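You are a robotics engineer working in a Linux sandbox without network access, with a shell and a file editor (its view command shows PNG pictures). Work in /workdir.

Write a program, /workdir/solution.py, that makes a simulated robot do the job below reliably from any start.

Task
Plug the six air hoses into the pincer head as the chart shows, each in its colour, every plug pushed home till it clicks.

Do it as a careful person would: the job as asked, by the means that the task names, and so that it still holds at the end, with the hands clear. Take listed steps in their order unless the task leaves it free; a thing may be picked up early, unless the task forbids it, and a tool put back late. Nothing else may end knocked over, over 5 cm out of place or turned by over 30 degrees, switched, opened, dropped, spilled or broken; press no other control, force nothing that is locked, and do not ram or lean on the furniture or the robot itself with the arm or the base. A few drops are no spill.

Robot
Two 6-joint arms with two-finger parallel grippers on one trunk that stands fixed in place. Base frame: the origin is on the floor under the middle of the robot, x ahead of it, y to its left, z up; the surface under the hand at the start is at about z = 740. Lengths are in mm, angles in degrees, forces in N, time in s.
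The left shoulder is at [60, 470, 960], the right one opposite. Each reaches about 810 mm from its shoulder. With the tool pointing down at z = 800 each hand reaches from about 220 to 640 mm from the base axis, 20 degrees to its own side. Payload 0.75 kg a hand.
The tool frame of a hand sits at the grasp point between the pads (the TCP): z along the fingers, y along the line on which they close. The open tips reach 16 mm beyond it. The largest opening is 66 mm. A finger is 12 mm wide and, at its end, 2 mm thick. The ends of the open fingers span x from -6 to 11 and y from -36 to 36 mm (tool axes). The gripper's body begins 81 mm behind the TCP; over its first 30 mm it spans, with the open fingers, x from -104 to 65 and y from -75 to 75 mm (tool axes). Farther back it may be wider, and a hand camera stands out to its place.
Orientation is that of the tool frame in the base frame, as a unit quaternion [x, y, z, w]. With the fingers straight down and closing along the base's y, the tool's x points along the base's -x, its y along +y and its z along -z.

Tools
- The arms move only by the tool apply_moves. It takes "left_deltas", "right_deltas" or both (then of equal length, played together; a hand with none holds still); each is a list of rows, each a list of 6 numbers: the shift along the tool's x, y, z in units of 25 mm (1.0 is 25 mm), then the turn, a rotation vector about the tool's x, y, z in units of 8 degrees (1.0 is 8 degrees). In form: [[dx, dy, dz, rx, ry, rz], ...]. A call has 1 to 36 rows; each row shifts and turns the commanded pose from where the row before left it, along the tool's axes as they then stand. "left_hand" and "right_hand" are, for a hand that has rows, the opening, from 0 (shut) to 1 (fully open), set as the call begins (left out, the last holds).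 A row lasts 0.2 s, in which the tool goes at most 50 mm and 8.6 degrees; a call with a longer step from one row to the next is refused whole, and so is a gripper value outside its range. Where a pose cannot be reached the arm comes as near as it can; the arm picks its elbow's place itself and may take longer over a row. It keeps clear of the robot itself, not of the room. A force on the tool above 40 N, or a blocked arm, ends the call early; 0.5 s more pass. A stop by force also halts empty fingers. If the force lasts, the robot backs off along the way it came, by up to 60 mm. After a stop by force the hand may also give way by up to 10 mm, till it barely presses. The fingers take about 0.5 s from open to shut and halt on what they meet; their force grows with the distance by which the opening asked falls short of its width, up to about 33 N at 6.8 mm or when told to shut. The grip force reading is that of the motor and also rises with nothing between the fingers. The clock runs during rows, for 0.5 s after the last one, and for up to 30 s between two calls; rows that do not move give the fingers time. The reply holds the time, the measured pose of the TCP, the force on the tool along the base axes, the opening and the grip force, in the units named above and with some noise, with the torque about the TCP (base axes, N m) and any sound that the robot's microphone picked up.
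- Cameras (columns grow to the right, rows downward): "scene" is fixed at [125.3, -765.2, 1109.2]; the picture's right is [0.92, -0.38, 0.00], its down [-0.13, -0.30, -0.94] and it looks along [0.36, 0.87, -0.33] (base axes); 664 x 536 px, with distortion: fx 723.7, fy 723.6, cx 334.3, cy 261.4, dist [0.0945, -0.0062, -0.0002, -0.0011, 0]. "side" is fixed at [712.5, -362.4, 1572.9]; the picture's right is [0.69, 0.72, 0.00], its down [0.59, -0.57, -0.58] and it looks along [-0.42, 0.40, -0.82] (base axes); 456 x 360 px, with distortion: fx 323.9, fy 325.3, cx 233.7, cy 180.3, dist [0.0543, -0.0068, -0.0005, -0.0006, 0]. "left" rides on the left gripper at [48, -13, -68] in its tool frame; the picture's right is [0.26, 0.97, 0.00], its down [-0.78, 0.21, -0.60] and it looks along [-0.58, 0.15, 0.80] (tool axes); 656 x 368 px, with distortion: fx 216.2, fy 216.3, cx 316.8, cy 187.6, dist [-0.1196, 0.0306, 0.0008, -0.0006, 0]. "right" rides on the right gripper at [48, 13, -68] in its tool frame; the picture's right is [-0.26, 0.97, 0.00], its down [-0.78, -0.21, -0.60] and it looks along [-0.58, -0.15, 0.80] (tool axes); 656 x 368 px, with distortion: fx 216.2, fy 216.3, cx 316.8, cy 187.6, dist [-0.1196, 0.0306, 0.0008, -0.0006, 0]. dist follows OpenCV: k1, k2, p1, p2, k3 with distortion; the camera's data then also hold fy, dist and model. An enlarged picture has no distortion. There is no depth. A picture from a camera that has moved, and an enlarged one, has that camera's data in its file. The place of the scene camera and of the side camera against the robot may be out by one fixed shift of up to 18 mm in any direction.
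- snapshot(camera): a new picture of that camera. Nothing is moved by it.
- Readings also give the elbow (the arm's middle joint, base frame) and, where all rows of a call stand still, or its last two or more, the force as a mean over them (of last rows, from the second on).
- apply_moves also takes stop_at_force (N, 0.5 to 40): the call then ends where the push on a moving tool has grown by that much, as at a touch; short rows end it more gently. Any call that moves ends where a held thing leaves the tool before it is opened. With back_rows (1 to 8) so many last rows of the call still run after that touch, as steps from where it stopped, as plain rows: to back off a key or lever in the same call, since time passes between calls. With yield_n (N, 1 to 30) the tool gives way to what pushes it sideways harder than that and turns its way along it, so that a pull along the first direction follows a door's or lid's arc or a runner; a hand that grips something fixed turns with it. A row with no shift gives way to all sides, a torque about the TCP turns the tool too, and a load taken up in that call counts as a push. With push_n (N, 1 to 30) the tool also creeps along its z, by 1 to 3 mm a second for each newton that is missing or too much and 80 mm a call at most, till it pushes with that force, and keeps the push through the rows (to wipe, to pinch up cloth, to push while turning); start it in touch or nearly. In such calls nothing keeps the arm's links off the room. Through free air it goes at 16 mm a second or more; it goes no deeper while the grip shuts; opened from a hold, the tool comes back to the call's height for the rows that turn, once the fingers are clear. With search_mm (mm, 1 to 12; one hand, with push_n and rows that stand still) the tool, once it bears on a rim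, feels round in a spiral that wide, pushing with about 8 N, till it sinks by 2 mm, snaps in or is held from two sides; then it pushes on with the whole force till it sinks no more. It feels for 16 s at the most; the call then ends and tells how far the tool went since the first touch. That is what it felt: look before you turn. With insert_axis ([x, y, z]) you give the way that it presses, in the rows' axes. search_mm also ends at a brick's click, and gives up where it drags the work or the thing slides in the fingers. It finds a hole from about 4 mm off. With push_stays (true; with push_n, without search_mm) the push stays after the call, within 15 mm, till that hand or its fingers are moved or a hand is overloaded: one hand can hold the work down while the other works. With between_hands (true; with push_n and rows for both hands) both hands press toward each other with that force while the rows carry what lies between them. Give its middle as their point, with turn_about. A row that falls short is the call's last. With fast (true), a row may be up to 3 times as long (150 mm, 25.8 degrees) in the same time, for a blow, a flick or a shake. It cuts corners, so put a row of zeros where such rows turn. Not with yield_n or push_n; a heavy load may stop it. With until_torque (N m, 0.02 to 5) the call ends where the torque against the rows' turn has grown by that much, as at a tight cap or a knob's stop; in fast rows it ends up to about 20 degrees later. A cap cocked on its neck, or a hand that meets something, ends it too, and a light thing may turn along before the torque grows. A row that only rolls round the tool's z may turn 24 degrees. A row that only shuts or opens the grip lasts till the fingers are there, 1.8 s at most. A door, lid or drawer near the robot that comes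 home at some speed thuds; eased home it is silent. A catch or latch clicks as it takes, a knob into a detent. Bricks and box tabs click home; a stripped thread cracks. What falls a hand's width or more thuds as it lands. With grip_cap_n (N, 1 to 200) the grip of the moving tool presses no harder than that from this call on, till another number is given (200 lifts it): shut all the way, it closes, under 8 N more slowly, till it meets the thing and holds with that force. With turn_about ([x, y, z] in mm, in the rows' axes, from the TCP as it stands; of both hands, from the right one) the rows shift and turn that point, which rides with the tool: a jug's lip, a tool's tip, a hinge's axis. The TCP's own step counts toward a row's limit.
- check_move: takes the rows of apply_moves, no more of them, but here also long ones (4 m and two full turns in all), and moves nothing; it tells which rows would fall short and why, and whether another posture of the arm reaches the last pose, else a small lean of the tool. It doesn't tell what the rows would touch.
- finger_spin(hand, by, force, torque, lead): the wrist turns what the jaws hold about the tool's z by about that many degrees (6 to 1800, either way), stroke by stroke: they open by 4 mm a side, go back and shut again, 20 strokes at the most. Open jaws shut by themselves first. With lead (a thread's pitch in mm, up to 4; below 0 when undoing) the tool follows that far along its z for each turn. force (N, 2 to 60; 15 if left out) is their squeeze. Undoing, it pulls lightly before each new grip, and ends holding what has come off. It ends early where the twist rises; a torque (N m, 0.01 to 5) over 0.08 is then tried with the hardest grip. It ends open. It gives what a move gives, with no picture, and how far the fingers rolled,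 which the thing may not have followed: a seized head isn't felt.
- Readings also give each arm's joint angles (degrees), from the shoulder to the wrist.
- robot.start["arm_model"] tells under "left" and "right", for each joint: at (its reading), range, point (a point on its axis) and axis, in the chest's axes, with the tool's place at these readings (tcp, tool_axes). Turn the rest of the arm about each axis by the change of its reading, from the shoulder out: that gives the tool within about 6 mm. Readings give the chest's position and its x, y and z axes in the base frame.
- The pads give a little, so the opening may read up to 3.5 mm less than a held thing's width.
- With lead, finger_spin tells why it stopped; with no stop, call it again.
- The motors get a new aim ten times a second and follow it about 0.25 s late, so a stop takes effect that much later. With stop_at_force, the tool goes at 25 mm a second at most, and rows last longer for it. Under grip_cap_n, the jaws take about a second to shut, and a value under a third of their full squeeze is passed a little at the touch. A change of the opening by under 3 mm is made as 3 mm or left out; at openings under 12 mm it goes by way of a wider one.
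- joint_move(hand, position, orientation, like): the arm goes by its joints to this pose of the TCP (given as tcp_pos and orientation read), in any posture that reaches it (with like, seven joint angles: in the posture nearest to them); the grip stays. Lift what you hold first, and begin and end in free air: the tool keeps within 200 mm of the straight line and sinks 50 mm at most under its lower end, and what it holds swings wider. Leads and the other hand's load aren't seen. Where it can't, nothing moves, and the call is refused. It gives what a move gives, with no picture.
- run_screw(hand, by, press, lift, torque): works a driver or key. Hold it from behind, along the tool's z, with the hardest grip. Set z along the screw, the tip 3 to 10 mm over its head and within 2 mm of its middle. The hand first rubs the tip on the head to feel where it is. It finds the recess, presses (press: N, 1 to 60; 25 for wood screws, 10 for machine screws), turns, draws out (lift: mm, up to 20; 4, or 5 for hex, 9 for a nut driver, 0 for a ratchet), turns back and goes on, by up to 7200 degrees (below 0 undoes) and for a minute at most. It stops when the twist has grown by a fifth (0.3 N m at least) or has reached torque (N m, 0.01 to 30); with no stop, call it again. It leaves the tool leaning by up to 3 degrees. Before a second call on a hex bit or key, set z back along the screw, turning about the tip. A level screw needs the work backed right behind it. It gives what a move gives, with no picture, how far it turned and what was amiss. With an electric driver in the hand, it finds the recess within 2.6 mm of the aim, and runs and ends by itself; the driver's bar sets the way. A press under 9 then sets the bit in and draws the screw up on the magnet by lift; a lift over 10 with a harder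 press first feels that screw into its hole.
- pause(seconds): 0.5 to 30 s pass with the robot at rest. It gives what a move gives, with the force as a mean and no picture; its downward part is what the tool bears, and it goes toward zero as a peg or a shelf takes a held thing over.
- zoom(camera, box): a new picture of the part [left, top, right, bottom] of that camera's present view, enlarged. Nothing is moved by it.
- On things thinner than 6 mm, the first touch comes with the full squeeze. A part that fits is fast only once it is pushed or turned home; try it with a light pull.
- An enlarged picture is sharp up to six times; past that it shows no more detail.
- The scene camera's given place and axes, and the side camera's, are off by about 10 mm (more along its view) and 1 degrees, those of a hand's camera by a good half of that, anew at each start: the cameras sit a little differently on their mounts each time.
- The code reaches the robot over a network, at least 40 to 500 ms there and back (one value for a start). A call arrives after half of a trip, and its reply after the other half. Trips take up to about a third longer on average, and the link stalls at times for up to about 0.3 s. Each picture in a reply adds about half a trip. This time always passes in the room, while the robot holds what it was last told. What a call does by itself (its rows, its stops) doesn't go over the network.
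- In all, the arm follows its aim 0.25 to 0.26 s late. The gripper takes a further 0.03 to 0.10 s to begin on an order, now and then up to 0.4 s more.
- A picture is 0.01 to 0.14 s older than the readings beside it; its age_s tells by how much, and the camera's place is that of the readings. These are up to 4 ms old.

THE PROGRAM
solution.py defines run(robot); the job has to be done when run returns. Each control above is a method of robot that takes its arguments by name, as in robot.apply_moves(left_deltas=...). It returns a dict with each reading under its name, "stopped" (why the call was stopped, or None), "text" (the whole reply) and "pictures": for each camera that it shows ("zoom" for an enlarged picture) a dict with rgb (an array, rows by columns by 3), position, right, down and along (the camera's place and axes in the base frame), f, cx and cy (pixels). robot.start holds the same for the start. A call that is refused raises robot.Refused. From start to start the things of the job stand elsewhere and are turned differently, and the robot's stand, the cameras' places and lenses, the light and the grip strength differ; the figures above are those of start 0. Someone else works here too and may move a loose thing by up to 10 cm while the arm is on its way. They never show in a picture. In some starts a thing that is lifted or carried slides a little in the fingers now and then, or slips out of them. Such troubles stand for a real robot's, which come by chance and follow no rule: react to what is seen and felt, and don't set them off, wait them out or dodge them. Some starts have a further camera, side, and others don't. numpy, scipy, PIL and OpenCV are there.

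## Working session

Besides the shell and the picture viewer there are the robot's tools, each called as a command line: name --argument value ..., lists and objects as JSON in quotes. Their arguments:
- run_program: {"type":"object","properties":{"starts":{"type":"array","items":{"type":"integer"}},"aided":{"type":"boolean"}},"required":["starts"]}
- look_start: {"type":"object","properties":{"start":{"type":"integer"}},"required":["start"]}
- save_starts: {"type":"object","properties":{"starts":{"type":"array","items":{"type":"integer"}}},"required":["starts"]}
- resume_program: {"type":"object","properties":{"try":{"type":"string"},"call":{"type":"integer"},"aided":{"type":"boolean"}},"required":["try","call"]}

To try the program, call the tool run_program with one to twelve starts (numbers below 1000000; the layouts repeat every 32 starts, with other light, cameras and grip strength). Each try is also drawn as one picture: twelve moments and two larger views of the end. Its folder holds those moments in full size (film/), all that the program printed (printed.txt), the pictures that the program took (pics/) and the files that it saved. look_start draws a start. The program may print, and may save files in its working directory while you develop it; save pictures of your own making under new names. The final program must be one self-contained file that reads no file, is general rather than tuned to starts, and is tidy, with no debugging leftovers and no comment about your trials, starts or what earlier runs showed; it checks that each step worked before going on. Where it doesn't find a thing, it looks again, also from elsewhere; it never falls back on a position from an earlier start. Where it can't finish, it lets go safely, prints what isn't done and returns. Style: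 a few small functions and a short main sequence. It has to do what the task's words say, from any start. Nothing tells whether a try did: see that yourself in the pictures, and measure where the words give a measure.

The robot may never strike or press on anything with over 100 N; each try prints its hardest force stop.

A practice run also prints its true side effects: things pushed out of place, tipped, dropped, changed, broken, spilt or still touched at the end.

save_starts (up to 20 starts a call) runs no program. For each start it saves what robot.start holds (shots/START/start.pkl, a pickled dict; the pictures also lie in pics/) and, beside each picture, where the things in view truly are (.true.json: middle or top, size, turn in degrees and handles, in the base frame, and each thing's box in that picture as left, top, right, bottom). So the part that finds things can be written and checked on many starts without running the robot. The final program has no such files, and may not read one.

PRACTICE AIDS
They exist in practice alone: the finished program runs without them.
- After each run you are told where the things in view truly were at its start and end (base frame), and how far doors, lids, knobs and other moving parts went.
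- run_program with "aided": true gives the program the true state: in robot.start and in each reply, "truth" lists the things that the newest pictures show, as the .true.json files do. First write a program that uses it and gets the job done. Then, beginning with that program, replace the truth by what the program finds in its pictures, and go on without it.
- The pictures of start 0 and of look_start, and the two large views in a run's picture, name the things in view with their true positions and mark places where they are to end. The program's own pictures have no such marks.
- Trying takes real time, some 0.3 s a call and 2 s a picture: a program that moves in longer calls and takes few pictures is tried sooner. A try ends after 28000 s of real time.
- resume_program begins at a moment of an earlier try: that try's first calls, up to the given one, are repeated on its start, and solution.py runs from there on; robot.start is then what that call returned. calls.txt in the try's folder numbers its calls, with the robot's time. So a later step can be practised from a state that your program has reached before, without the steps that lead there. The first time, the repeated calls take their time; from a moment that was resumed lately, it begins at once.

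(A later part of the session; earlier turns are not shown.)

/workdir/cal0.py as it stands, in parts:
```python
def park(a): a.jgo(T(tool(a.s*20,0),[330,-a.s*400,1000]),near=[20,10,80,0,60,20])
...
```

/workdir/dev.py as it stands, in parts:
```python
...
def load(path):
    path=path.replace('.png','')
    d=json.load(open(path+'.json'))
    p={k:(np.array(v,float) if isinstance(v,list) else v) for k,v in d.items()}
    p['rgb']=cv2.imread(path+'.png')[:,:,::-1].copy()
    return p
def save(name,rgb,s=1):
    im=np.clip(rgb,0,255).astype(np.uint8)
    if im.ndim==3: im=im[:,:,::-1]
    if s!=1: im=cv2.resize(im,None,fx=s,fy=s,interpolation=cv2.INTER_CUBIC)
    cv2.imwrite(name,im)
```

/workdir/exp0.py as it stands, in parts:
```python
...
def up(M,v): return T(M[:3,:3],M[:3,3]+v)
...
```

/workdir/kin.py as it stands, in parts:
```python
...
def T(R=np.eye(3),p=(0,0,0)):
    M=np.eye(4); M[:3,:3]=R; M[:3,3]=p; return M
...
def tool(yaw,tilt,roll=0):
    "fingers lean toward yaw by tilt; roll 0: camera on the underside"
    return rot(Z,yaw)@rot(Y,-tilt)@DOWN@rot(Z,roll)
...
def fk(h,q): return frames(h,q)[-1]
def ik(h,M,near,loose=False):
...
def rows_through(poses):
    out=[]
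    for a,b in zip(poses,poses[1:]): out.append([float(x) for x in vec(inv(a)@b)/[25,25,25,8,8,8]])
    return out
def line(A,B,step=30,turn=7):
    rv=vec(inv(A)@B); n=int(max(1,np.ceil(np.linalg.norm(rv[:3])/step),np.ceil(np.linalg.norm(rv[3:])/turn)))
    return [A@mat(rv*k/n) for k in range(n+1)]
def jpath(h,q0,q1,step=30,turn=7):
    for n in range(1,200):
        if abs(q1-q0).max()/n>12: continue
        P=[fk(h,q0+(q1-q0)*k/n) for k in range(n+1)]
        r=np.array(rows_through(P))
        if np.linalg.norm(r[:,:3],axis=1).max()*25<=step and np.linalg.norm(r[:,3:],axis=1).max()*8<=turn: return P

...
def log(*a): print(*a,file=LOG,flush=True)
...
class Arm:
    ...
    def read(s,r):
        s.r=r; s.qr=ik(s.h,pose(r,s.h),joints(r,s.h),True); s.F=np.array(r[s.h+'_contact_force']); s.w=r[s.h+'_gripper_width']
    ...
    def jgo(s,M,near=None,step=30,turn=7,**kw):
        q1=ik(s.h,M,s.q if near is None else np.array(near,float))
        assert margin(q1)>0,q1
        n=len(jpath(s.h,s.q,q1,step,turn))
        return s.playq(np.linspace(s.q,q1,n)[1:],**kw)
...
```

```bash
cd /workdir; cat vis0.py vis1.py
```

```text
PORTS=np.array([[0,100-40*i,0] for i in range(6)]+[[67,95,0],[67,0,0],[67,-95,0],[132,95,0],[132,0,0],[132,-95,0]],float)
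def proj(p,C,P):
    q=app(inv(C),P); return q[...,:2]/q[...,2:]*p['f']+[p['cx'],p['cy']]
def rays(p,C,uv):
    uv=np.asarray(uv,float); d=np.concatenate([(uv-[p['cx'],p['cy']])/p['f'],np.ones(uv.shape[:-1]+(1,))],-1)
    return d@C[:3,:3].T
def onplane(p,C,uv,z):
    d=rays(p,C,uv); return C[:3,3]+d*((z-C[2,3])/d[...,2:])
def blobs(p,size=25):
    g=cv2.GaussianBlur(p['rgb'].astype(np.float32).max(2),(0,0),0.7)
    cl=cv2.morphologyEx(g,cv2.MORPH_CLOSE,cv2.getStructuringElement(cv2.MORPH_ELLIPSE,(size,size)))
    m=((g<0.68*cl)&(cl>60)).astype(np.uint8); out=[]
    for c in cv2.findContours(m,cv2.RETR_LIST,cv2.CHAIN_APPROX_NONE)[0]:
        if len(c)<8: continue
        (x,y),(a,b),t=cv2.fitEllipse(c); A=cv2.contourArea(c)
        if b>size or a<0.3*b or abs(A/(np.pi*a*b/4+1e-9)-1)>0.1: continue
        out.append((x,y))
    return np.array(out).reshape(-1,2)
def pnp(p,C,P,uv):
    f=lambda v:(proj(p,C@mat(v),P)-uv).ravel()
    s=least_squares(f,np.zeros(6),loss='soft_l1',f_scale=.4); return C@mat(s.x),np.linalg.norm(s.fun.reshape(-1,2),axis=1)
def find_head(p,C,H0):
    "camera pose in the head frame; H0 rough head pose"
    uv=blobs(p); C0=inv(H0)@C
    if len(uv)<5: return None
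    w=onplane(p,C0,uv,0); w=w[:,0]+1j*w[:,1]; m=PORTS[:,0]+1j*PORTS[:,1]; cand=[]
    for i in range(len(w)):
      for j in range(len(w)):
        if i==j: continue
        for a in range(12):
          for b in range(a+1,12):
            k=(w[j]-w[i])/(m[b]-m[a])
            if not .8<abs(k)<1.25 or abs(np.angle(k))>.5: continue
            d=abs((w[i]+k*(m-m[a]))[:,None]-w[None]); cand.append((np.clip(1-d.min(1)/8,0,1).sum(),tuple(np.where(d.min(1)<8,d.argmin(1),-1))))
    best=None
    for sc,idx in sorted(set(cand),reverse=True)[:6]:
        idx=np.array(idx); ok=idx>=0
        if ok.sum()<5: continue
        C1,e=pnp(p,C0,PORTS[ok],uv[idx[ok]])
        d=np.linalg.norm(proj(p,C1,PORTS)[:,None]-uv[None],axis=2); ok=d.min(1)<2
        if ok.sum()<6 or ok[6:].sum()<2: continue
        C1,e=pnp(p,C1,PORTS[ok],uv[d.argmin(1)[ok]])
        if best is None or ok.sum()>best[1]: best=(C1,ok.sum(),e.mean())
    return best
def unit(v): return v/np.linalg.norm(v,axis=-1,keepdims=True)
TINT={'red':np.array([1,-.6,-.4]),'blue':np.array([-.8,0,.8])}
def logs(p):
    if 'log' not in p: p['log']=np.log(cv2.GaussianBlur(p['rgb'].astype(np.float32),(0,0),.8)+8)
    return p['log']
def sample(img,uv):
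    u=uv.reshape(-1,uv.shape[-2],2).astype(np.float32)
    out=cv2.remap(img,u[...,0],u[...,1],cv2.INTER_LINEAR,borderMode=cv2.BORDER_CONSTANT,borderValue=(np.nan,)*3)
    return out.reshape(uv.shape[:-1]+img.shape[2:])
def surface(eye,c,d,S):
    "S rows: along the axis, radius, place across the visible side (-1..1)"
    c=np.asarray(c)[...,None,:]; d=np.asarray(d)[...,None,:]
    v=eye-c; v=v-(v*d).sum(-1,keepdims=True)*d; D=np.linalg.norm(v,axis=-1,keepdims=True); u=v/D; w=np.cross(d,u)
    s,r,t=S[:,:1],S[:,1:2],S[:,2:3]
    a=np.arcsin(np.clip(t,-1,1))*(1-2/np.pi*np.arcsin(np.minimum(r/D,1)))
    return c+s*d+r*(np.cos(a)*u+np.sin(a)*w)
RB=6.9
def edge_model(held):
    E=[]
    arc=np.linspace(-.75,.75,9)
    for s,k,sg in((-9,0,-1),(3,1,1),(5,1,-1)): E+=[(s,RB,t,sg,0,k) for t in arc]
    for t in(-1,1):
        E+=[(s,RB,t,0,1,2) for s in(6,7,8)]+[(s,2.95,t,0,1,2) for s in np.arange(11.5,18.6,1)]+[(s,2.95-.9*(s-19),t,.67,.75,2) for s in(19.6,20.3)]
        if not held: E+=[(s,RB,t,0,-1,0) for s in np.arange(-17,-9.5,1.5)]+[(s,RB,t,0,1,2) for s in(-6,-3,0,4)]+[(s,RB+s+18,t,.7,-.7,0) for s in(-19,-20)]
    E+=[(21,1.1,t,1,0,2) for t in(-.6,.6)]
    return np.array(E,float)
def fit_plug(p,C,colour,c,d,prior=(4,4,4,12),held=False,reach=3.,dbg=None):
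    E=edge_model(held); L=logs(p); eye=C[:3,3]; kind=E[:,5]
    c0,d0=np.array(c,float),unit(np.array(d,float)); b1=unit(np.cross(d0,eye-c0)); b2=np.cross(d0,b1)
    place=lambda x:(c0+x[:3],unit(d0+np.radians(x[3])*b1+np.radians(x[4])*b2))
    pts=lambda x,S=E:proj(p,C,surface(eye,*place(x),S))
    px=p['f']/np.linalg.norm(c0-eye); x=np.zeros(5)
    W=prior(place) if callable(prior) else np.diag(1/np.array(list(prior)+[prior[3]],float))
    step=max(1.2,.22*px)
    for sig in np.geomspace(reach*px/2,max(.6,.1*px),9):
        u=pts(x); tang=np.where((E[:,4]==0)[:,None]&(E[:,1:2]>2),[0,0,.02],np.c_[E[:,4],-E[:,3],0*kind]*.1)
        t=unit(pts(x,E[:,:3]+tang)-u+1e-9); n=t[:,::-1]*[1,-1]
        n*=np.sign(((pts(x,E[:,:3]+.1*np.c_[E[:,3:5],0*kind])-u)*n).sum(1))[:,None]
        k=np.linspace(-2.5*sig,2.5*sig,31); g=0
        for side in(-.4*px,0,.4*px):
            q=u[:,None]+k[None,:,None]*n[:,None]+side*t[:,None]
            g=g+(sample(L,q+step*n[:,None])-sample(L,q-step*n[:,None]))/3
        g=np.nan_to_num(g)
        e=np.select([kind[:,None]==0,kind[:,None]==1],[g@TINT[colour]/.45,-g.mean(2)/.45],np.linalg.norm(g,axis=2)/.5).clip(0)
        w=e**4/(1+e.max(1,keepdims=True)**4*1)*np.exp(-.5*(k/sig)**2)
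        m=(w@k)/(w.sum(1)+1e-12); conf=w.max(1)/(w.max(1)+.02)*np.where(kind==2,.6,1)
        J=np.stack([((pts(x+h)-u)*n).sum(1)/.05 for h in np.eye(5)*.05],1)
        dx=np.zeros(5)
        for _ in range(3):
            ww=conf/(1+((m-J@dx)/sig)**2)/max(.5,sig/2)**2
            dx=np.linalg.solve(J.T*ww@J+W.T@W,J.T*ww@m-W.T@W@x)
        x+=dx
    near=e[:,9:22].max(1)
    if dbg is not None:
        for a,cf,mm,nn in zip(pts(x),conf,m,n): cv2.circle(dbg,tuple((a*16).astype(int)),16,(0,255,0) if cf>.3 else (255,0,255),-1,8,4)
    return *place(x),float(np.mean(near[kind<2]>.5)),float(np.mean(near[kind==2]>.25))
```

```bash
cd /workdir; cat cal0.py exp0.py dev.py show.py mont.py; ls runs; tail -80 solution.py
```

```text
def park(a): a.jgo(T(tool(a.s*20,0),[330,-a.s*400,1000]),near=[20,10,80,0,60,20])
def solve(A,data,H):
    def res(x):
        Hh=T(rot(Z,x[3]),x[:3]); o=[]
        for h,q,C in data:
            y=x[4+12*(h=='right'):][:12]
            o.append(vec(inv(fk(h,q+y[:6])@A[h].G0@mat(y[6:]))@Hh@C)*[1,1,1,4,4,4]/.5)
        return np.r_[np.ravel(o),x[4:]/np.tile([1,1,1,2,2,2,6,6,6,.8,.8,.8],2)]
    s=least_squares(res,np.r_[H[:3,3],0,np.zeros(24)],loss='soft_l1',f_scale=2); x=s.x
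    for h,y in zip(('left','right'),x[4:].reshape(2,12)): A[h].off=y[:6]; A[h].G=A[h].G0@mat(y[6:])
    log('cal',x[:4],x[4:16],x[16:],np.median(abs(s.fun[:-24])))
    return T(rot(Z,x[3]),x[:3])
def calibrate(A):
    for a in A.values(): park(a)
    H=None; data=[]
    for h,a in A.items():
        s=a.s
        if H is None:
            a.jgo(T(tool(s*20,-5),[400,-s*60,930]),still=3)
            p=a.zoom([100,0,540,250]); C,n,e=find_head(p,p['C'],T(np.eye(3),[400,0,782])); H=p['C']@inv(C)
            H=T(rot(Z,np.degrees(np.arctan2(H[1,0],H[0,0]))),[H[0,3],H[1,3],782])
        ctr=app(H,[50,0,0])
        for yaw,tilt,roll in [(0,10,0),(0,-15,0),(50,-15,0),(50,15,0),(100,10,0),(100,35,180),(60,45,180),(20,35,180),(50,10,180)]:
            for dist in (200,170,230):
                R=tool(s*yaw,tilt,roll); d=R@a.G[:3,:3]@[0,-.35,1]; d/=np.linalg.norm(d)
                M=T(R,ctr-d*dist-R@a.G[:3,3]); q=ik(h,M,a.q*[1,1,1,0,1,0])
                if margin(q)>6 and M[2,3]>845 and abs(q[4])>10: break
            else: log('skip',yaw,tilt,roll); continue
            a.jgo(M,near=q,still=3)
            p=a.zoom([110,0,530,236]); f=find_head(p,p['C'],H)
            if f: data.append((h,p['qr'],f[0]))
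            log(f and f[1:])
        a.go(T(a.M[:3,:3],a.M[:3,3]+[-20,-s*40,20])); park(a)
    return solve(A,data,H)
def view(robot,c=[380,100,800],half=280,cam='scene'):
    sc=SC[cam]; u=proj(sc,campose(sc),np.array(c,float)); k=half*sc['f']/np.linalg.norm(np.array(c)-sc['position']); Hh,W=sc['rgb'].shape[:2]
    return robot.zoom(camera=cam,box=[max(0,int(u[0]-k)),max(0,int(u[1]-.8*k)),min(W,int(u[0]+k)),min(Hh,int(u[1]+.8*k))])
def grasp_pose(P,d,lean=42,deep=11.5):
    yaw=np.degrees(np.arctan2(d[1],d[0])); R=tool(yaw,lean,180)
    return T(R,P-R@[0,0,deep])
def up(M,v): return T(M[:3,:3],M[:3,3]+v)
def restore(robot,f):
    global SC
    st,H,SC=pickle.load(open(f,'rb'))
    return {h:Arm(robot,h,st[h]) for h in SG},H
def aim(c,d,tip,yaw):
    "tool pose that stands the held plug upright with its tip at tip"
    R=tool(yaw,90-np.degrees(np.arctan2(d[2],d[0])))
    v=R@d; R=cv2.Rodrigues(np.cross(v,-Z))[0]@R
    return T(R,tip-R@(c+21*d))
def lookat(a,P,half,n=None):
    C=a.M@a.G; u=proj(dict(f=216.2,cx=316.8,cy=187.6),a.M@a.G0,app(a.M@a.G0@inv(C),P))
    k=max(55,half*216/np.linalg.norm(P-C[:3,3])); u=np.clip(u,[k,.56*k],[656-k,368-.56*k])
    return a.zoom([u[0]-k,u[1]-.56*k,u[0]+k,u[1]+.56*k])
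import json, cv2, numpy as np
def load(path):
    path=path.replace('.png','')
    d=json.load(open(path+'.json'))
    p={k:(np.array(v,float) if isinstance(v,list) else v) for k,v in d.items()}
    p['rgb']=cv2.imread(path+'.png')[:,:,::-1].copy()
    return p
def save(name,rgb,s=1):
    im=np.clip(rgb,0,255).astype(np.uint8)
    if im.ndim==3: im=im[:,:,::-1]
    if s!=1: im=cv2.resize(im,None,fx=s,fy=s,interpolation=cv2.INTER_CUBIC)
    cv2.imwrite(name,im)
import sys,glob
from mont import mont
d=sorted(glob.glob('runs/*'))[-1] if sys.argv[1]=='-' else glob.glob('runs/'+sys.argv[1]+'*')[0]
f=[x for x in sorted(glob.glob(d+'/pics/*.png')) if '/000_' not in x]
f=eval('f['+sys.argv[2]+']') if len(sys.argv)>2 else f
cols=int(sys.argv[3]) if len(sys.argv)>3 else 4
mont(f,cols,'v/a.png',min(1,3/cols),[x.split('/')[-1][:3] for x in f]); print(d,len(f))
import sys, cv2, numpy as np
def mont(files, cols, out, scale=1.0, labels=None):
    ims=[cv2.imread(f) if isinstance(f,str) else f for f in files]
    h=max(i.shape[0] for i in ims); w=max(i.shape[1] for i in ims)
    rows=(len(ims)+cols-1)//cols
    M=np.zeros((rows*h,cols*w,3),np.uint8)
    for k,i in enumerate(ims):
        i=i.copy()
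        if labels: cv2.putText(i,str(labels[k]),(5,20),0,0.7,(0,255,255),2)
        M[k//cols*h:k//cols*h+i.shape[0],k%cols*w:k%cols*w+i.shape[1]]=i
    if scale!=1: M=cv2.resize(M,None,fx=scale,fy=scale,interpolation=cv2.INTER_AREA if scale<1 else cv2.INTER_CUBIC)
    cv2.imwrite(out,M)
003_start0
004_start0
005_start0
006_start0
006_start3
006_start9
007_start0
008_start6
009_start6
010_start6
            g=g+(sample(L,q+step*n[:,None])-sample(L,q-step*n[:,None]))/3
        g=np.nan_to_num(g)
        e=np.select([kind[:,None]==0,kind[:,None]==1],[g@TINT[colour]/.45,-g.mean(2)/.45],np.linalg.norm(g,axis=2)/.5).clip(0)
        w=e**4/(1+e.max(1,keepdims=True)**4*1)*np.exp(-.5*(k/sig)**2)
        m=(w@k)/(w.sum(1)+1e-12); conf=w.max(1)/(w.max(1)+.02)*np.where(kind==2,.6,1)
        J=np.stack([((pts(x+h)-u)*n).sum(1)/.05 for h in np.eye(5)*.05],1)
        dx=np.zeros(5)
        for _ in range(3):
            ww=conf/(1+((m-J@dx)/sig)**2)/max(.5,sig/2)**2
            dx=np.linalg.solve(J.T*ww@J+W.T@W,J.T*ww@m-W.T@W@x)
        x+=dx
    near=e[:,9:22].max(1)
    if dbg is not None:
        for a,cf,mm,nn in zip(pts(x),conf,m,n): cv2.circle(dbg,tuple((a*16).astype(int)),16,(0,255,0) if cf>.3 else (255,0,255),-1,8,4)
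    return *place(x),float(np.mean(near[kind<2]>.5)),float(np.mean(near[kind==2]>.25))
def park(a): a.jgo(T(tool(a.s*20,0),[330,-a.s*400,1000]),near=[20,10,80,0,60,20])
def solve(A,data,H):
    def res(x):
        Hh=T(rot(Z,x[3]),x[:3]); o=[]
        for h,q,C in data:
            y=x[4+12*(h=='right'):][:12]
            o.append(vec(inv(fk(h,q+y[:6])@A[h].G0@mat(y[6:]))@Hh@C)*[1,1,1,4,4,4]/.5)
        return np.r_[np.ravel(o),x[4:]/np.tile([1,1,1,2,2,2,6,6,6,.8,.8,.8],2)]
    s=least_squares(res,np.r_[H[:3,3],0,np.zeros(24)],loss='soft_l1',f_scale=2); x=s.x
    for h,y in zip(('left','right'),x[4:].reshape(2,12)): A[h].off=y[:6]; A[h].G=A[h].G0@mat(y[6:])
    log('cal',x[:4],x[4:16],x[16:],np.median(abs(s.fun[:-24])))
    return T(rot(Z,x[3]),x[:3])
def calibrate(A):
    for a in A.values(): park(a)
    H=None; data=[]
    for h,a in A.items():
        s=a.s
        if H is None:
            a.jgo(T(tool(s*20,-5),[400,-s*60,930]),still=3)
            p=a.zoom([100,0,540,250]); C,n,e=find_head(p,p['C'],T(np.eye(3),[400,0,782])); H=p['C']@inv(C)
            H=T(rot(Z,np.degrees(np.arctan2(H[1,0],H[0,0]))),[H[0,3],H[1,3],782])
        ctr=app(H,[50,0,0])
        for yaw,tilt,roll in [(0,10,0),(0,-15,0),(50,-15,0),(50,15,0),(100,10,0),(100,35,180),(60,45,180),(20,35,180),(50,10,180)]:
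            for dist in (200,170,230):
                R=tool(s*yaw,tilt,roll); d=R@a.G[:3,:3]@[0,-.35,1]; d/=np.linalg.norm(d)
                M=T(R,ctr-d*dist-R@a.G[:3,3]); q=ik(h,M,a.q*[1,1,1,0,1,0])
                if margin(q)>6 and M[2,3]>845 and abs(q[4])>10: break
            else: log('skip',yaw,tilt,roll); continue
            a.jgo(M,near=q,still=3)
            p=a.zoom([110,0,530,236]); f=find_head(p,p['C'],H)
            if f: data.append((h,p['qr'],f[0]))
            log(f and f[1:])
        a.go(T(a.M[:3,:3],a.M[:3,3]+[-20,-s*40,20])); park(a)
    return solve(A,data,H)
def view(robot,c=[380,100,800],half=280,cam='scene'):
    sc=SC[cam]; u=proj(sc,campose(sc),np.array(c,float)); k=half*sc['f']/np.linalg.norm(np.array(c)-sc['position']); Hh,W=sc['rgb'].shape[:2]
    return robot.zoom(camera=cam,box=[max(0,int(u[0]-k)),max(0,int(u[1]-.8*k)),min(W,int(u[0]+k)),min(Hh,int(u[1]+.8*k))])
def grasp_pose(P,d,lean=42,deep=11.5):
    yaw=np.degrees(np.arctan2(d[1],d[0])); R=tool(yaw,lean,180)
    return T(R,P-R@[0,0,deep])
def up(M,v): return T(M[:3,:3],M[:3,3]+v)
def restore(robot,f):
    global SC
    st,H,SC=pickle.load(open(f,'rb'))
    return {h:Arm(robot,h,st[h]) for h in SG},H
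def aim(c,d,tip,yaw):
    "tool pose that stands the held plug upright with its tip at tip"
    R=tool(yaw,90-np.degrees(np.arctan2(d[2],d[0])))
    v=R@d; R=cv2.Rodrigues(np.cross(v,-Z))[0]@R
    return T(R,tip-R@(c+21*d))
def lookat(a,P,half,n=None):
    C=a.M@a.G; u=proj(dict(f=216.2,cx=316.8,cy=187.6),a.M@a.G0,app(a.M@a.G0@inv(C),P))
    k=max(55,half*216/np.linalg.norm(P-C[:3,3])); u=np.clip(u,[k,.56*k],[656-k,368-.56*k])
    return a.zoom([u[0]-k,u[1]-.56*k,u[0]+k,u[1]+.56*k])
def run(robot):
    A,H=restore(robot,'/workdir/runs/008_start6/st.pkl'); a=A['left']
    e=lambda t:np.array([np.cos(np.radians(t)),0,np.sin(np.radians(t))])
    c=np.array([0,0,11.5])+6*e(42)+[-1.6,.1,2.4]; d=e(39)
    P=app(H,PORTS[7])
    M=aim(c,d,P+[0,0,5],-70)
    a.go(up(M,[0,0,6])); a.settle(M)
    lookat(a,P+[0,0,14],45); view(robot,P,60,'side')
    r=a.playq([],still=2,push_n=22,search_mm=5,insert_axis=list(d)); log(r['text'])
    lookat(a,P+[0,0,14],45); view(robot,P,60,'side')
    a.playq([],still=2)
```

View /workdir/start0/pics/000_side.png

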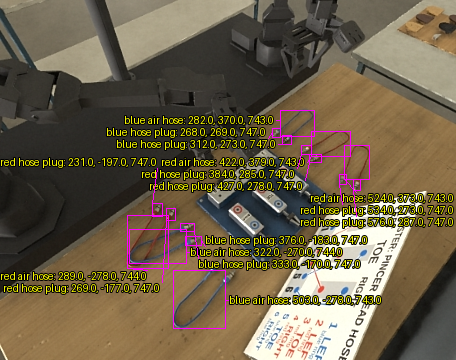

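```bash
cd /workdir; ls runs/010_start6 runs/010_start6/pics runs/010_start6/film; cat runs/010_start6/log.txt; python3 show.py 010 ":" 2
```

```text
runs/010_start6:
calls.txt
film
film.png
log.txt
pics
printed.txt
solution.py

runs/010_start6/film:
00_93s.png
01_100s.png
02_106s.png
03_106s.png
04_113s.png
05_120s.png
06_130s.png
07_138s.png
08_146s.png
09_146s.png
10_167s.png
11_170s.png

runs/010_start6/pics:
080_zoom.json
080_zoom.png
092_zoom.json
092_zoom.png
093_zoom.json
093_zoom.png
096_zoom.json
096_zoom.png
097_zoom.json
097_zoom.png
l 137.8 p [403.5 -46.1 832.2] e [-1.8 -6.1  2.1] [-0.3 -0.1 -0.3] F [ 0.7 -1.9 -0.6] q [  52.   40.   90.   89.   14. -101.] w 12.6 33.0 
l 138.9 p [407.5 -40.1 829.1] e [ 2.1 -0.1  5. ] [-0.3 -0.4  0.2] F [ 0.9 -2.2  1.6] q [  51.   40.   90.   93.   14. -105.] w 12.6 33.1 
l 140.1 p [406.6 -38.8 824.4] e [1.2 1.1 0.3] [-0.3 -0.   0.3] F [ 0.3 -1.6  1.9] q [  51.   41.   91.   95.   14. -107.] w 12.6 33.6 
l 141.3 p [405.4 -37.1 821.6] e [ 0.   2.8 -2.5] [0.5 0.2 0.3] F [-2.1  2.8  3. ] q [  51.   41.   91.   92.   14. -105.] w 12.6 33.3 
l 142.5 p [404.7 -37.8 820.9] e [-0.7  2.1 -3.2] [0.3 0.7 0.1] F [-3.4  3.5  3.8] q [  51.   41.   91.   92.   15. -104.] w 12.6 32.8 
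l 143.7 p [405.2 -38.4 821.8] e [-0.1  1.5 -2.3] [ 0.3  0.1 -0.3] F [-3.6  5.6  1.9] q [  51.   41.   91.   92.   15. -105.] w 12.6 33.2 
l 144.8 p [406.6 -39.6 823.1] e [ 1.3  0.3 -1. ] [ 0.2 -0.   0.2] F [-2.4  4.4  1.3] q [  51.   41.   90.   92.   14. -104.] w 12.6 33.0 
l 146.1 p [405.7 -41.7 824.2] e [ 0.4 -1.7  0.1] [-0.1 -0.3  0.3] F [ 0.4  1.8 -0.6] q [  51.   41.   90.   94.   14. -106.] w 12.6 33.4 
l 147.3 p [403.2 -43.  824.7] e [-2.1 -3.   0.6] [-0.3 -0.1 -0.5] F [ 0.6 -1.7 -0.6] q [  52.   41.   90.   94.   15. -106.] w 12.6 33.0 
l 167.2 p [400.7 -39.8 812.5] e [0. 0. 0.] [0. 0. 0.] F [ 6.8 -6.6  9.2] q [  51.   42.   93.  118.   18. -131.] w 12.4 33.5  the left tool went since the first touch: [-3.3, 4.2, -4.1]
time_s: 167.2
left_tcp_pos: [392.6, -44.3, 809.6]
left_orientation: [0.521, 0.72, -0.271, 0.37]
left_contact_force: [6.8, -6.6, 9.2]
left_mean force: [-0.39, -0.84, 9.08]
left_wrist_torque: [-0.03, -0.08, -0.01]
left_gripper_width: 12.4
left_gripper_force: 33.5
left_joint angles: [51.9, 42.7, 0.0, 93.0, 117.0, 18.3, -130.0]
left_elbow: [213.0, 276.1, 1140.0]
right_tcp_pos: [325.7, -400.0, 1000.3]
right_orientation: [-0.178, 0.984, 0.009, -0.001]
right_contact_force: [0.6, 0.0, 0.2]
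right_mean force: [0.69, 0.22, -0.06]
right_wrist_torque: [-0.01, 0.0, 0.04]
right_gripper_width: 65.9
right_gripper_force: 0.1
right_joint angles: [14.0, -14.5, 0.0, 117.1, 1.0, 77.6, -6.8]
right_elbow: [43.0, -474.1, 1265.0]
left joints allow a turn about the tool's z of: [40.0, -300.0]
the left tool went since the first touch: [-3.3, 4.2, -4.1]
chest position: [-0.1, -0.1, 960.1]
chest axes: [[1.0, 0.0, 0.0001], [0.0, 1.0, 0.0001], [-0.0001, -0.0001, 1.0]]
l 169.9 p [400.3 -39.4 812.4] e [0. 0. 0.] [0. 0. 0.] F [ 3.9 -4.1 10.7] q [  51.   42.   93.  118.   18. -131.] w 12.4 33.1 
runs/010_start6 5
```

View /workdir/v/a.png

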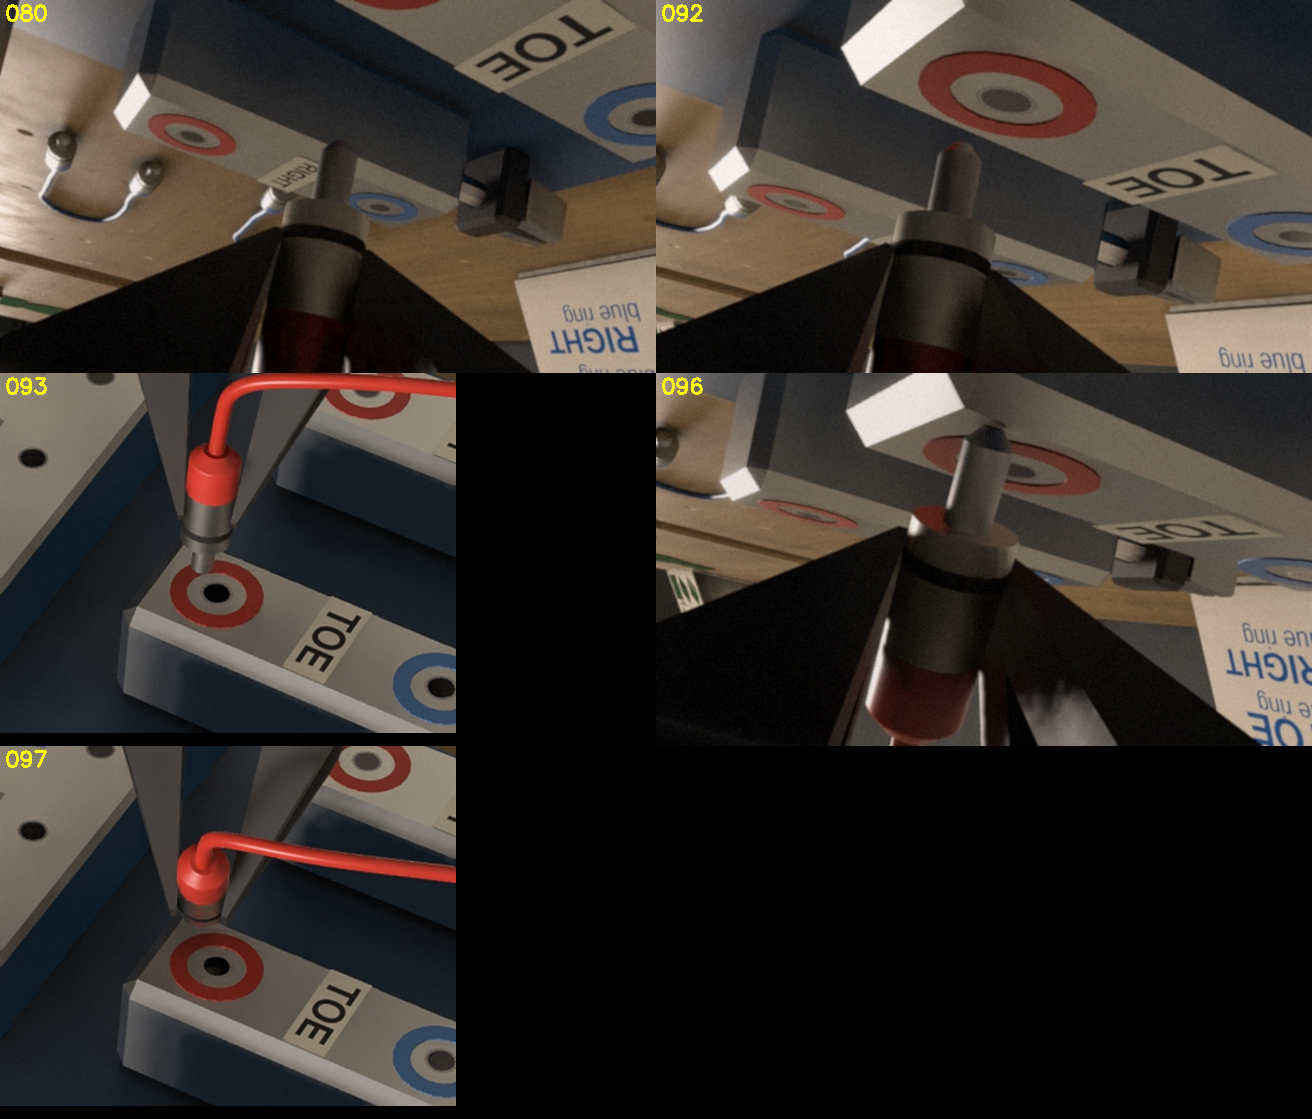

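```bash
cd /workdir; cat > e.py <<'E'
def run(robot):
    a=Arm(robot,'left'); b=Arm(robot,'right'); park(b)
    M=T(tool(-30,48),[380,100,900]); a.jgo(M,still=3)
    c=ik('left',M,a.q); D=[]
    def step(dq,n=1,still=0):
        nonlocal c
        rows=rows_through([fk('left',c),fk('left',c+dq)])+[[0]*6]*still; c=c+dq
        for i in range(n):
            r=robot.apply_moves(left_deltas=rows if i==0 else [[0]*6]); a.read(r)
            D.append(np.r_[r['time_s'],c,a.qr,a.F,r['left_wrist_torque']])
    step(np.zeros(6),6)
    log(a.r)
    for j in range(6):
        e=np.eye(6)[j]
        step(2*e,5); step(-2*e,5)
        for k in range(8): step(.25*e)
        step(0*e,3)
        for k in range(8): step(-.25*e)
        step(0*e,3)
    np.save('D.npy',np.array(D))
E
cat kin.py vis0.py vis1.py cal0.py exp0.py e.py > solution.py
```

```text
(no output)
```

run_program --starts '[6]' --aided true

```text
start 6: the program ran to its end; ended at 240 s after 200 calls; force stops 0; side effects: none; picture: runs/011_start6/film.png
truly, at the start (base frame, mm): blue air hose middle [341.0, 289.0, 743.0]; blue hose plug middle [280.0, 208.0, 747.0], turned -25.0 degrees; blue hose plug middle [320.0, 190.0, 747.0], turned -24.0 degrees; red air hose middle [413.0, 308.0, 743.0]; red hose plug middle [376.0, 214.0, 747.0], turned -8.0 degrees; red hose plug middle [420.0, 207.0, 747.0], turned 172.0 degrees; red air hose middle [531.0, 245.0, 743.0]; red hose plug middle [472.0, 164.0, 747.0], turned -23.0 degrees; red hose plug middle [512.0, 146.0, 747.0], turned 156.0 degrees; red air hose middle [255.0, -331.0, 743.0]; red hose plug middle [254.0, -230.0, 747.0], turned 166.0 degrees; red hose plug middle [298.0, -239.0, 747.0], turned 167.0 degrees; blue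 air hose middle [409.0, -411.0, 743.0]; blue hose plug middle [382.0, -314.0, 747.0], turned 172.0 degrees; blue hose plug middle [426.0, -311.0, 747.0], turned 3.0 degrees; blue air hose middle [527.0, -355.0, 743.0]
truly, at the end (base frame, mm): blue air hose middle [341.0, 289.0, 743.0]; blue hose plug middle [280.0, 208.0, 747.0], turned -25.0 degrees; blue hose plug middle [320.0, 190.0, 747.0], turned -24.0 degrees; red air hose middle [413.0, 308.0, 743.0]; red hose plug middle [376.0, 214.0, 747.0], turned -8.0 degrees; red hose plug middle [420.0, 207.0, 747.0], turned 172.0 degrees; red air hose middle [531.0, 245.0, 743.0]; red hose plug middle [472.0, 164.0, 747.0], turned -23.0 degrees; red hose plug middle [512.0, 146.0, 747.0], turned 156.0 degrees; red air hose middle [255.0, -331.0, 743.0]; red hose plug middle [254.0, -230.0, 747.0], turned 166.0 degrees; red hose plug middle [298.0, -239.0, 747.0], turned 167.0 degrees; blue air hose middle [409.0, -411.0, 743.0]; blue hose plug middle [382.0, -314.0, 747.0], turned 172.0 degrees; blue hose plug middle [426.0, -311.0, 747.0], turned 3.0 degrees; blue air hose middle [527.0, -355.0, 743.0]
```

```bash
cd /workdir; grep -n "time_s'" runs/011_start6/log.txt | cut -c1-1200; cat > t.py <<'E'
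import numpy as np, matplotlib; matplotlib.use('Agg'); import matplotlib.pyplot as plt
D=np.load('runs/011_start6/D.npy'); f,ax=plt.subplots(6,1,figsize=(14,13))
for j in range(6):
    s=slice(3+32*j,6+32*(j+1))
    ax[j].plot(D[s,0],D[s,1+j]-D[0,1+j],'k.-'); ax[j].plot(D[s,0],D[s,7+j]-D[0,1+j],'r.-'); ax[j].grid()
plt.tight_layout(); plt.savefig('v/a.png',dpi=80)
np.set_printoptions(suppress=True,precision=2,linewidth=160)
print(np.c_[D[:70,0],D[:70,7:13]-D[:70,1:7]][::2])
E
python3 t.py
```

```text
3:{'stopped': None, 'text': "time_s: 14.2\nleft_tcp_pos: [383.2, 100.9, 897.5]\nleft_orientation: [0.236, 0.884, -0.1, 0.392]\nleft_contact_force: [2.6, -3.6, -0.7]\nleft_mean force: [3.0, -3.94, -1.73]\nleft_wrist_torque: [0.05, -0.01, 0.04]\nleft_gripper_width: 65.9\nleft_gripper_force: 0.0\nleft_joint angles: [56.8, 14.8, 0.0, 117.9, -81.4, 20.3, 99.6]\nleft_elbow: [133.2, 358.0, 1235.1]\nright_tcp_pos: [328.9, -398.5, 998.9]\nright_orientation: [-0.174, 0.985, 0.004, -0.002]\nright_contact_force: [1.7, 1.2, -0.7]\nright_mean force: [2.84, 1.66, 0.53]\nright_wrist_torque: [-0.05, 0.02, -0.07]\nright_gripper_width: 65.9\nright_gripper_force: 0.0\nright_joint angles: [14.6, -13.8, 0.0, 116.7, 0.5, 77.3, -5.6]\nright_elbow: [47.1, -473.0, 1265.8]\nleft joints allow a turn about the tool's z of: [270.0, -70.0]\nchest position: [0.0, 0.0, 960.1]\nchest axes: [[1.0, 0.0, 0.0], [0.0, 1.0, 0.0], [0.0, 0.0, 1.0]]", 'time_s': 14.2, 'left_tcp_pos': [383.2, 100.9, 897.5], 'left_orientation': [0.236, 0.884, -0.1, 0.392], 'left_contact_force': [2.6, -3.6, -0.7], 'left_mean force': [3.0, -3.94, -1.73], 'left_wrist_torque': [0.05, -0.01, 0.04], 'left_gripper_width': 65.9, 'left_gripper_force': Traceback (most recent call last):
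  File "/workdir/t.py", line 1, in <module>
    import numpy as np, matplotlib; matplotlib.use('Agg'); import matplotlib.pyplot as plt
    ^^^^^^^^^^^^^^^^^^^^^^^^^^^^^^
ModuleNotFoundError: No module named 'matplotlib'
```

View /workdir/v/a.png

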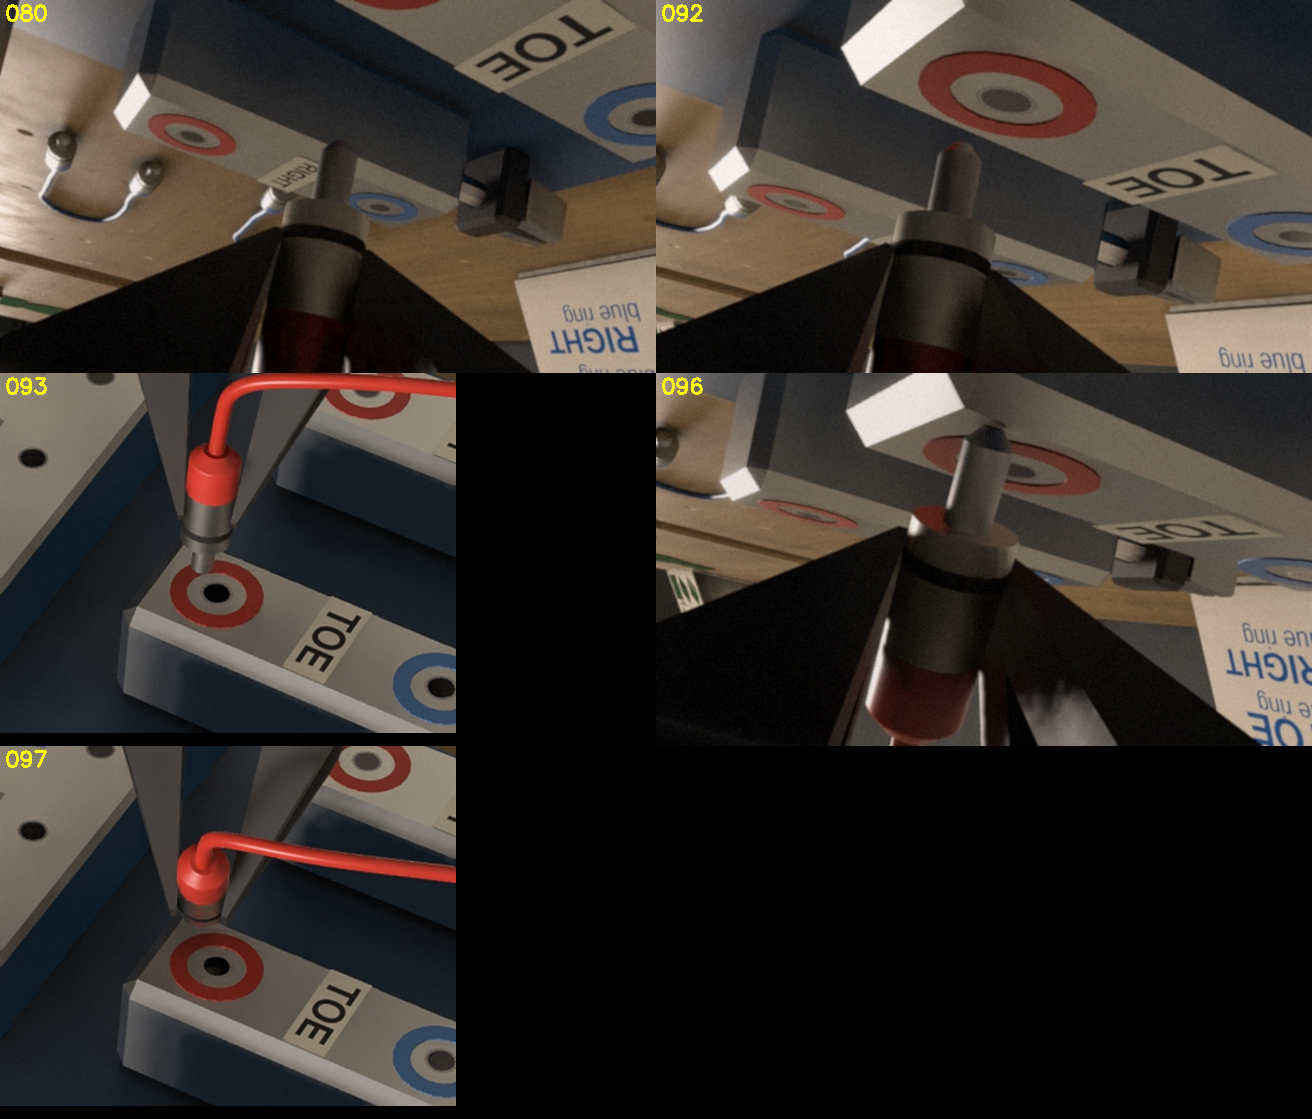

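```bash
cd /workdir; cat > plot.py <<'E'
import numpy as np, cv2
def panel(curves,w=1100,h=170,title=''):
    im=np.full((h,w,3),255,np.uint8); xs=np.concatenate([c[0] for c in curves]); ys=np.concatenate([c[1] for c in curves])
    x0,x1,y0,y1=xs.min(),xs.max(),ys.min(),ys.max()
    f=lambda x,y:(int(45+(x-x0)/(x1-x0+1e-9)*(w-55)),int(h-8-(y-y0)/(y1-y0+1e-9)*(h-16)))
    st=10**np.floor(np.log10((y1-y0+1e-9)/2)); st*=5 if (y1-y0)/st>12 else 2 if (y1-y0)/st>7 else 1
    for y in np.arange(np.ceil(y0/st)*st,y1+1e-9,st): cv2.line(im,f(x0,y),f(x1,y),(220,220,220)); cv2.putText(im,'%.4g'%round(y,6),(0,f(x0,y)[1]+4),0,.4,(0,0,0))
    for c,col in zip(curves,[(0,0,0),(0,0,255),(255,0,0),(0,160,0),(200,0,200),(0,160,200)]*3):
        P=[f(*p) for p in zip(*c)]; cv2.polylines(im,[np.array(P)],False,col,1,16)
        for p in P: cv2.circle(im,p,2,col,-1)
    cv2.putText(im,title,(w-200,15),0,.5,(0,0,0)); return im
E
cat > t.py <<'E'
from plot import *
D=np.load('runs/011_start6/D.npy'); I=[]
for j in range(6):
    s=slice(3+32*j,6+32*(j+1))
    I.append(panel([(D[s,0],D[s,1+j]-D[0,1+j]),(D[s,0],D[s,7+j]-D[0,1+j])],title='J%d'%(j+1)))
cv2.imwrite('v/a.png',np.vstack(I))
E
python3 t.py
```

```text
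(no output)
```

View /workdir/v/a.png

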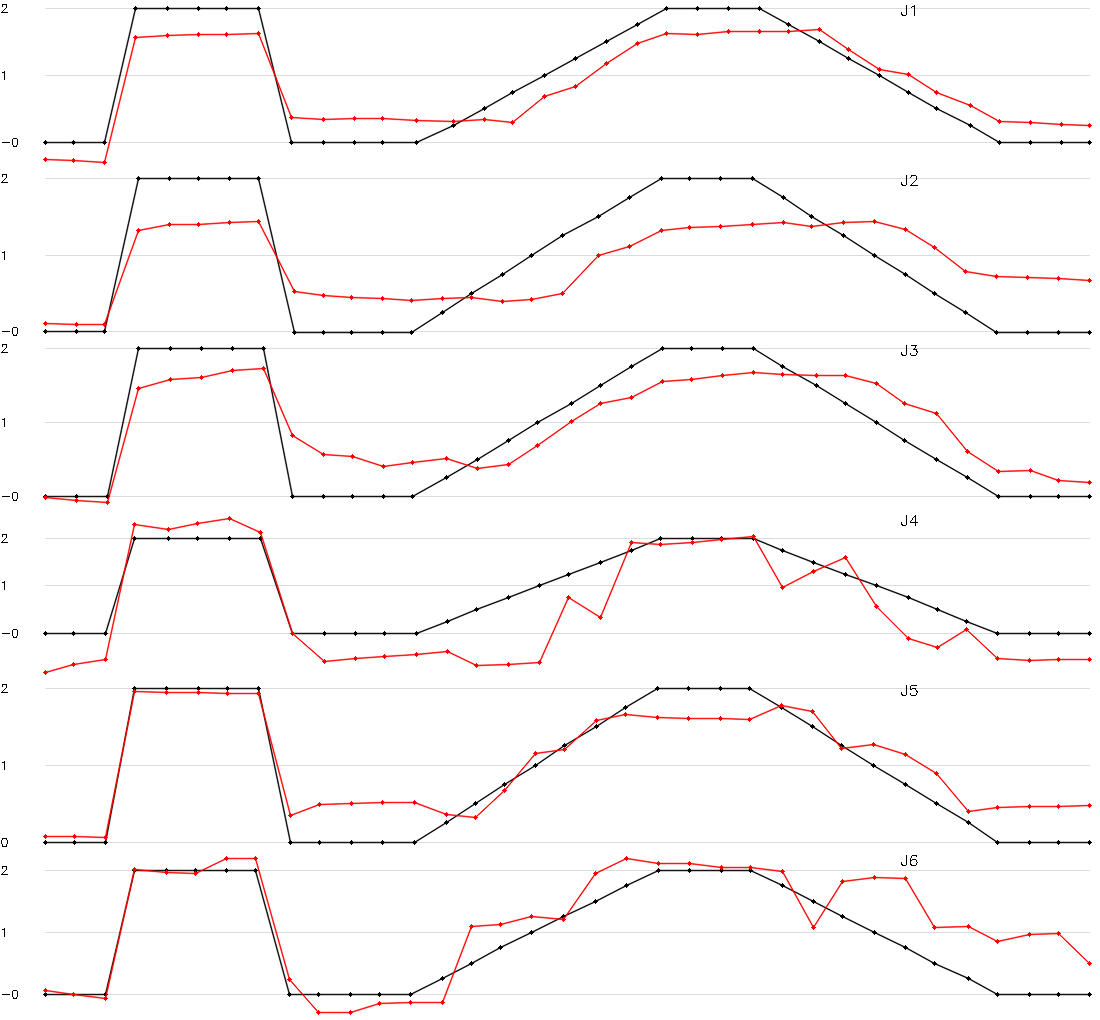

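```bash
cd /workdir; cat > e.py <<'E'
def run(robot):
    a=Arm(robot,'left'); b=Arm(robot,'right'); park(b); h='left'
    c=a.qr.copy()
    def play(Q,still=0):
        nonlocal c
        rows=rows_through([fk(h,q) for q in [c]+list(Q)])+[[0]*6]*still; c=Q[-1]
        a.read(robot.apply_moves(left_deltas=rows))
    rng=np.random.default_rng(0)
    for yaw,P in ((-10,[380,100,900]),(-90,[480,120,900]),(-10,[470,-60,900])):
        M=T(tool(yaw,48),P); q=ik(h,M,c*[1,1,1,0,1,0]); play(np.linspace(c,q,len(jpath(h,c,q)))[1:],2); log('q',q)
        dq=ik(h,up(M,[0,0,-10]),q)-q; log('dq',dq)
        for mode in range(3):
          off=np.zeros(3)
          for it in range(6):
            q1=ik(h,up(M,off),q)
            sg=np.where(abs(dq)>.05,np.sign(dq),1)
            back=q1-sg*np.maximum(abs(dq)*1.5,[1.2,1.6,1.2,1.2,1.2,1.2])
            if mode==0: play([back,back,back]+list(np.linspace(back,q1,3)[1:]),2)
            if mode==1: play([back,back,back]+list(np.linspace(back,q1,9)[1:]),1)
            if mode==2:
                q2=q1-dq*.8; play([back,back,back]+list(np.linspace(back,q2,4)[1:])+list(np.linspace(q2,q1,6)[1:]),1)
            e=a.M[:3,3]-M[:3,3]; e1=a.qr-q1
            play([q1+dq*k/4*.7 for k in range(1,5)],1); e2=a.M[:3,3]-M[:3,3]+[0,0,7]
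            log(mode,e.round(1),e2.round(1),e1)
            if it<2: off-=e2
E
cat kin.py vis0.py vis1.py cal0.py exp0.py e.py > solution.py
```

```text
(no output)
```

run_program --starts '[6]'

```text
start 6: the program ran to its end; ended at 288 s after 112 calls; force stops 0; side effects: none; picture: runs/012_start6/film.png
truly, at the start (base frame, mm): blue air hose middle [341.0, 289.0, 743.0]; blue hose plug middle [280.0, 208.0, 747.0], turned -25.0 degrees; blue hose plug middle [320.0, 190.0, 747.0], turned -24.0 degrees; red air hose middle [413.0, 308.0, 743.0]; red hose plug middle [376.0, 214.0, 747.0], turned -8.0 degrees; red hose plug middle [420.0, 207.0, 747.0], turned 172.0 degrees; red air hose middle [531.0, 245.0, 743.0]; red hose plug middle [472.0, 164.0, 747.0], turned -23.0 degrees; red hose plug middle [512.0, 146.0, 747.0], turned 156.0 degrees; red air hose middle [255.0, -331.0, 743.0]; red hose plug middle [254.0, -230.0, 747.0], turned 166.0 degrees; red hose plug middle [298.0, -239.0, 747.0], turned 167.0 degrees; blue air hose middle [409.0, -411.0, 743.0]; blue hose plug middle [382.0, -314.0, 747.0], turned 172.0 degrees; blue hose plug middle [426.0, -311.0, 747.0], turned 3.0 degrees; blue air hose middle [527.0, -355.0, 743.0]
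truly, at the end (base frame, mm): blue air hose middle [341.0, 289.0, 743.0]; blue hose plug middle [280.0, 208.0, 747.0], turned -25.0 degrees; blue hose plug middle [320.0, 190.0, 747.0], turned -24.0 degrees; red air hose middle [413.0, 308.0, 743.0]; red hose plug middle [376.0, 214.0, 747.0], turned -8.0 degrees; red hose plug middle [420.0, 207.0, 747.0], turned 172.0 degrees; red air hose middle [531.0, 245.0, 743.0]; red hose plug middle [472.0, 164.0, 747.0], turned -23.0 degrees; red hose plug middle [512.0, 146.0, 747.0], turned 156.0 degrees; red air hose middle [255.0, -331.0, 743.0]; red hose plug middle [254.0, -230.0, 747.0], turned 166.0 degrees; red hose plug middle [298.0, -239.0, 747.0], turned 167.0 degrees; blue air hose middle [409.0, -411.0, 743.0]; blue hose plug middle [382.0, -314.0, 747.0], turned 172.0 degrees; blue hose plug middle [426.0, -311.0, 747.0], turned 3.0 degrees; blue air hose middle [527.0, -355.0, 743.0]
```

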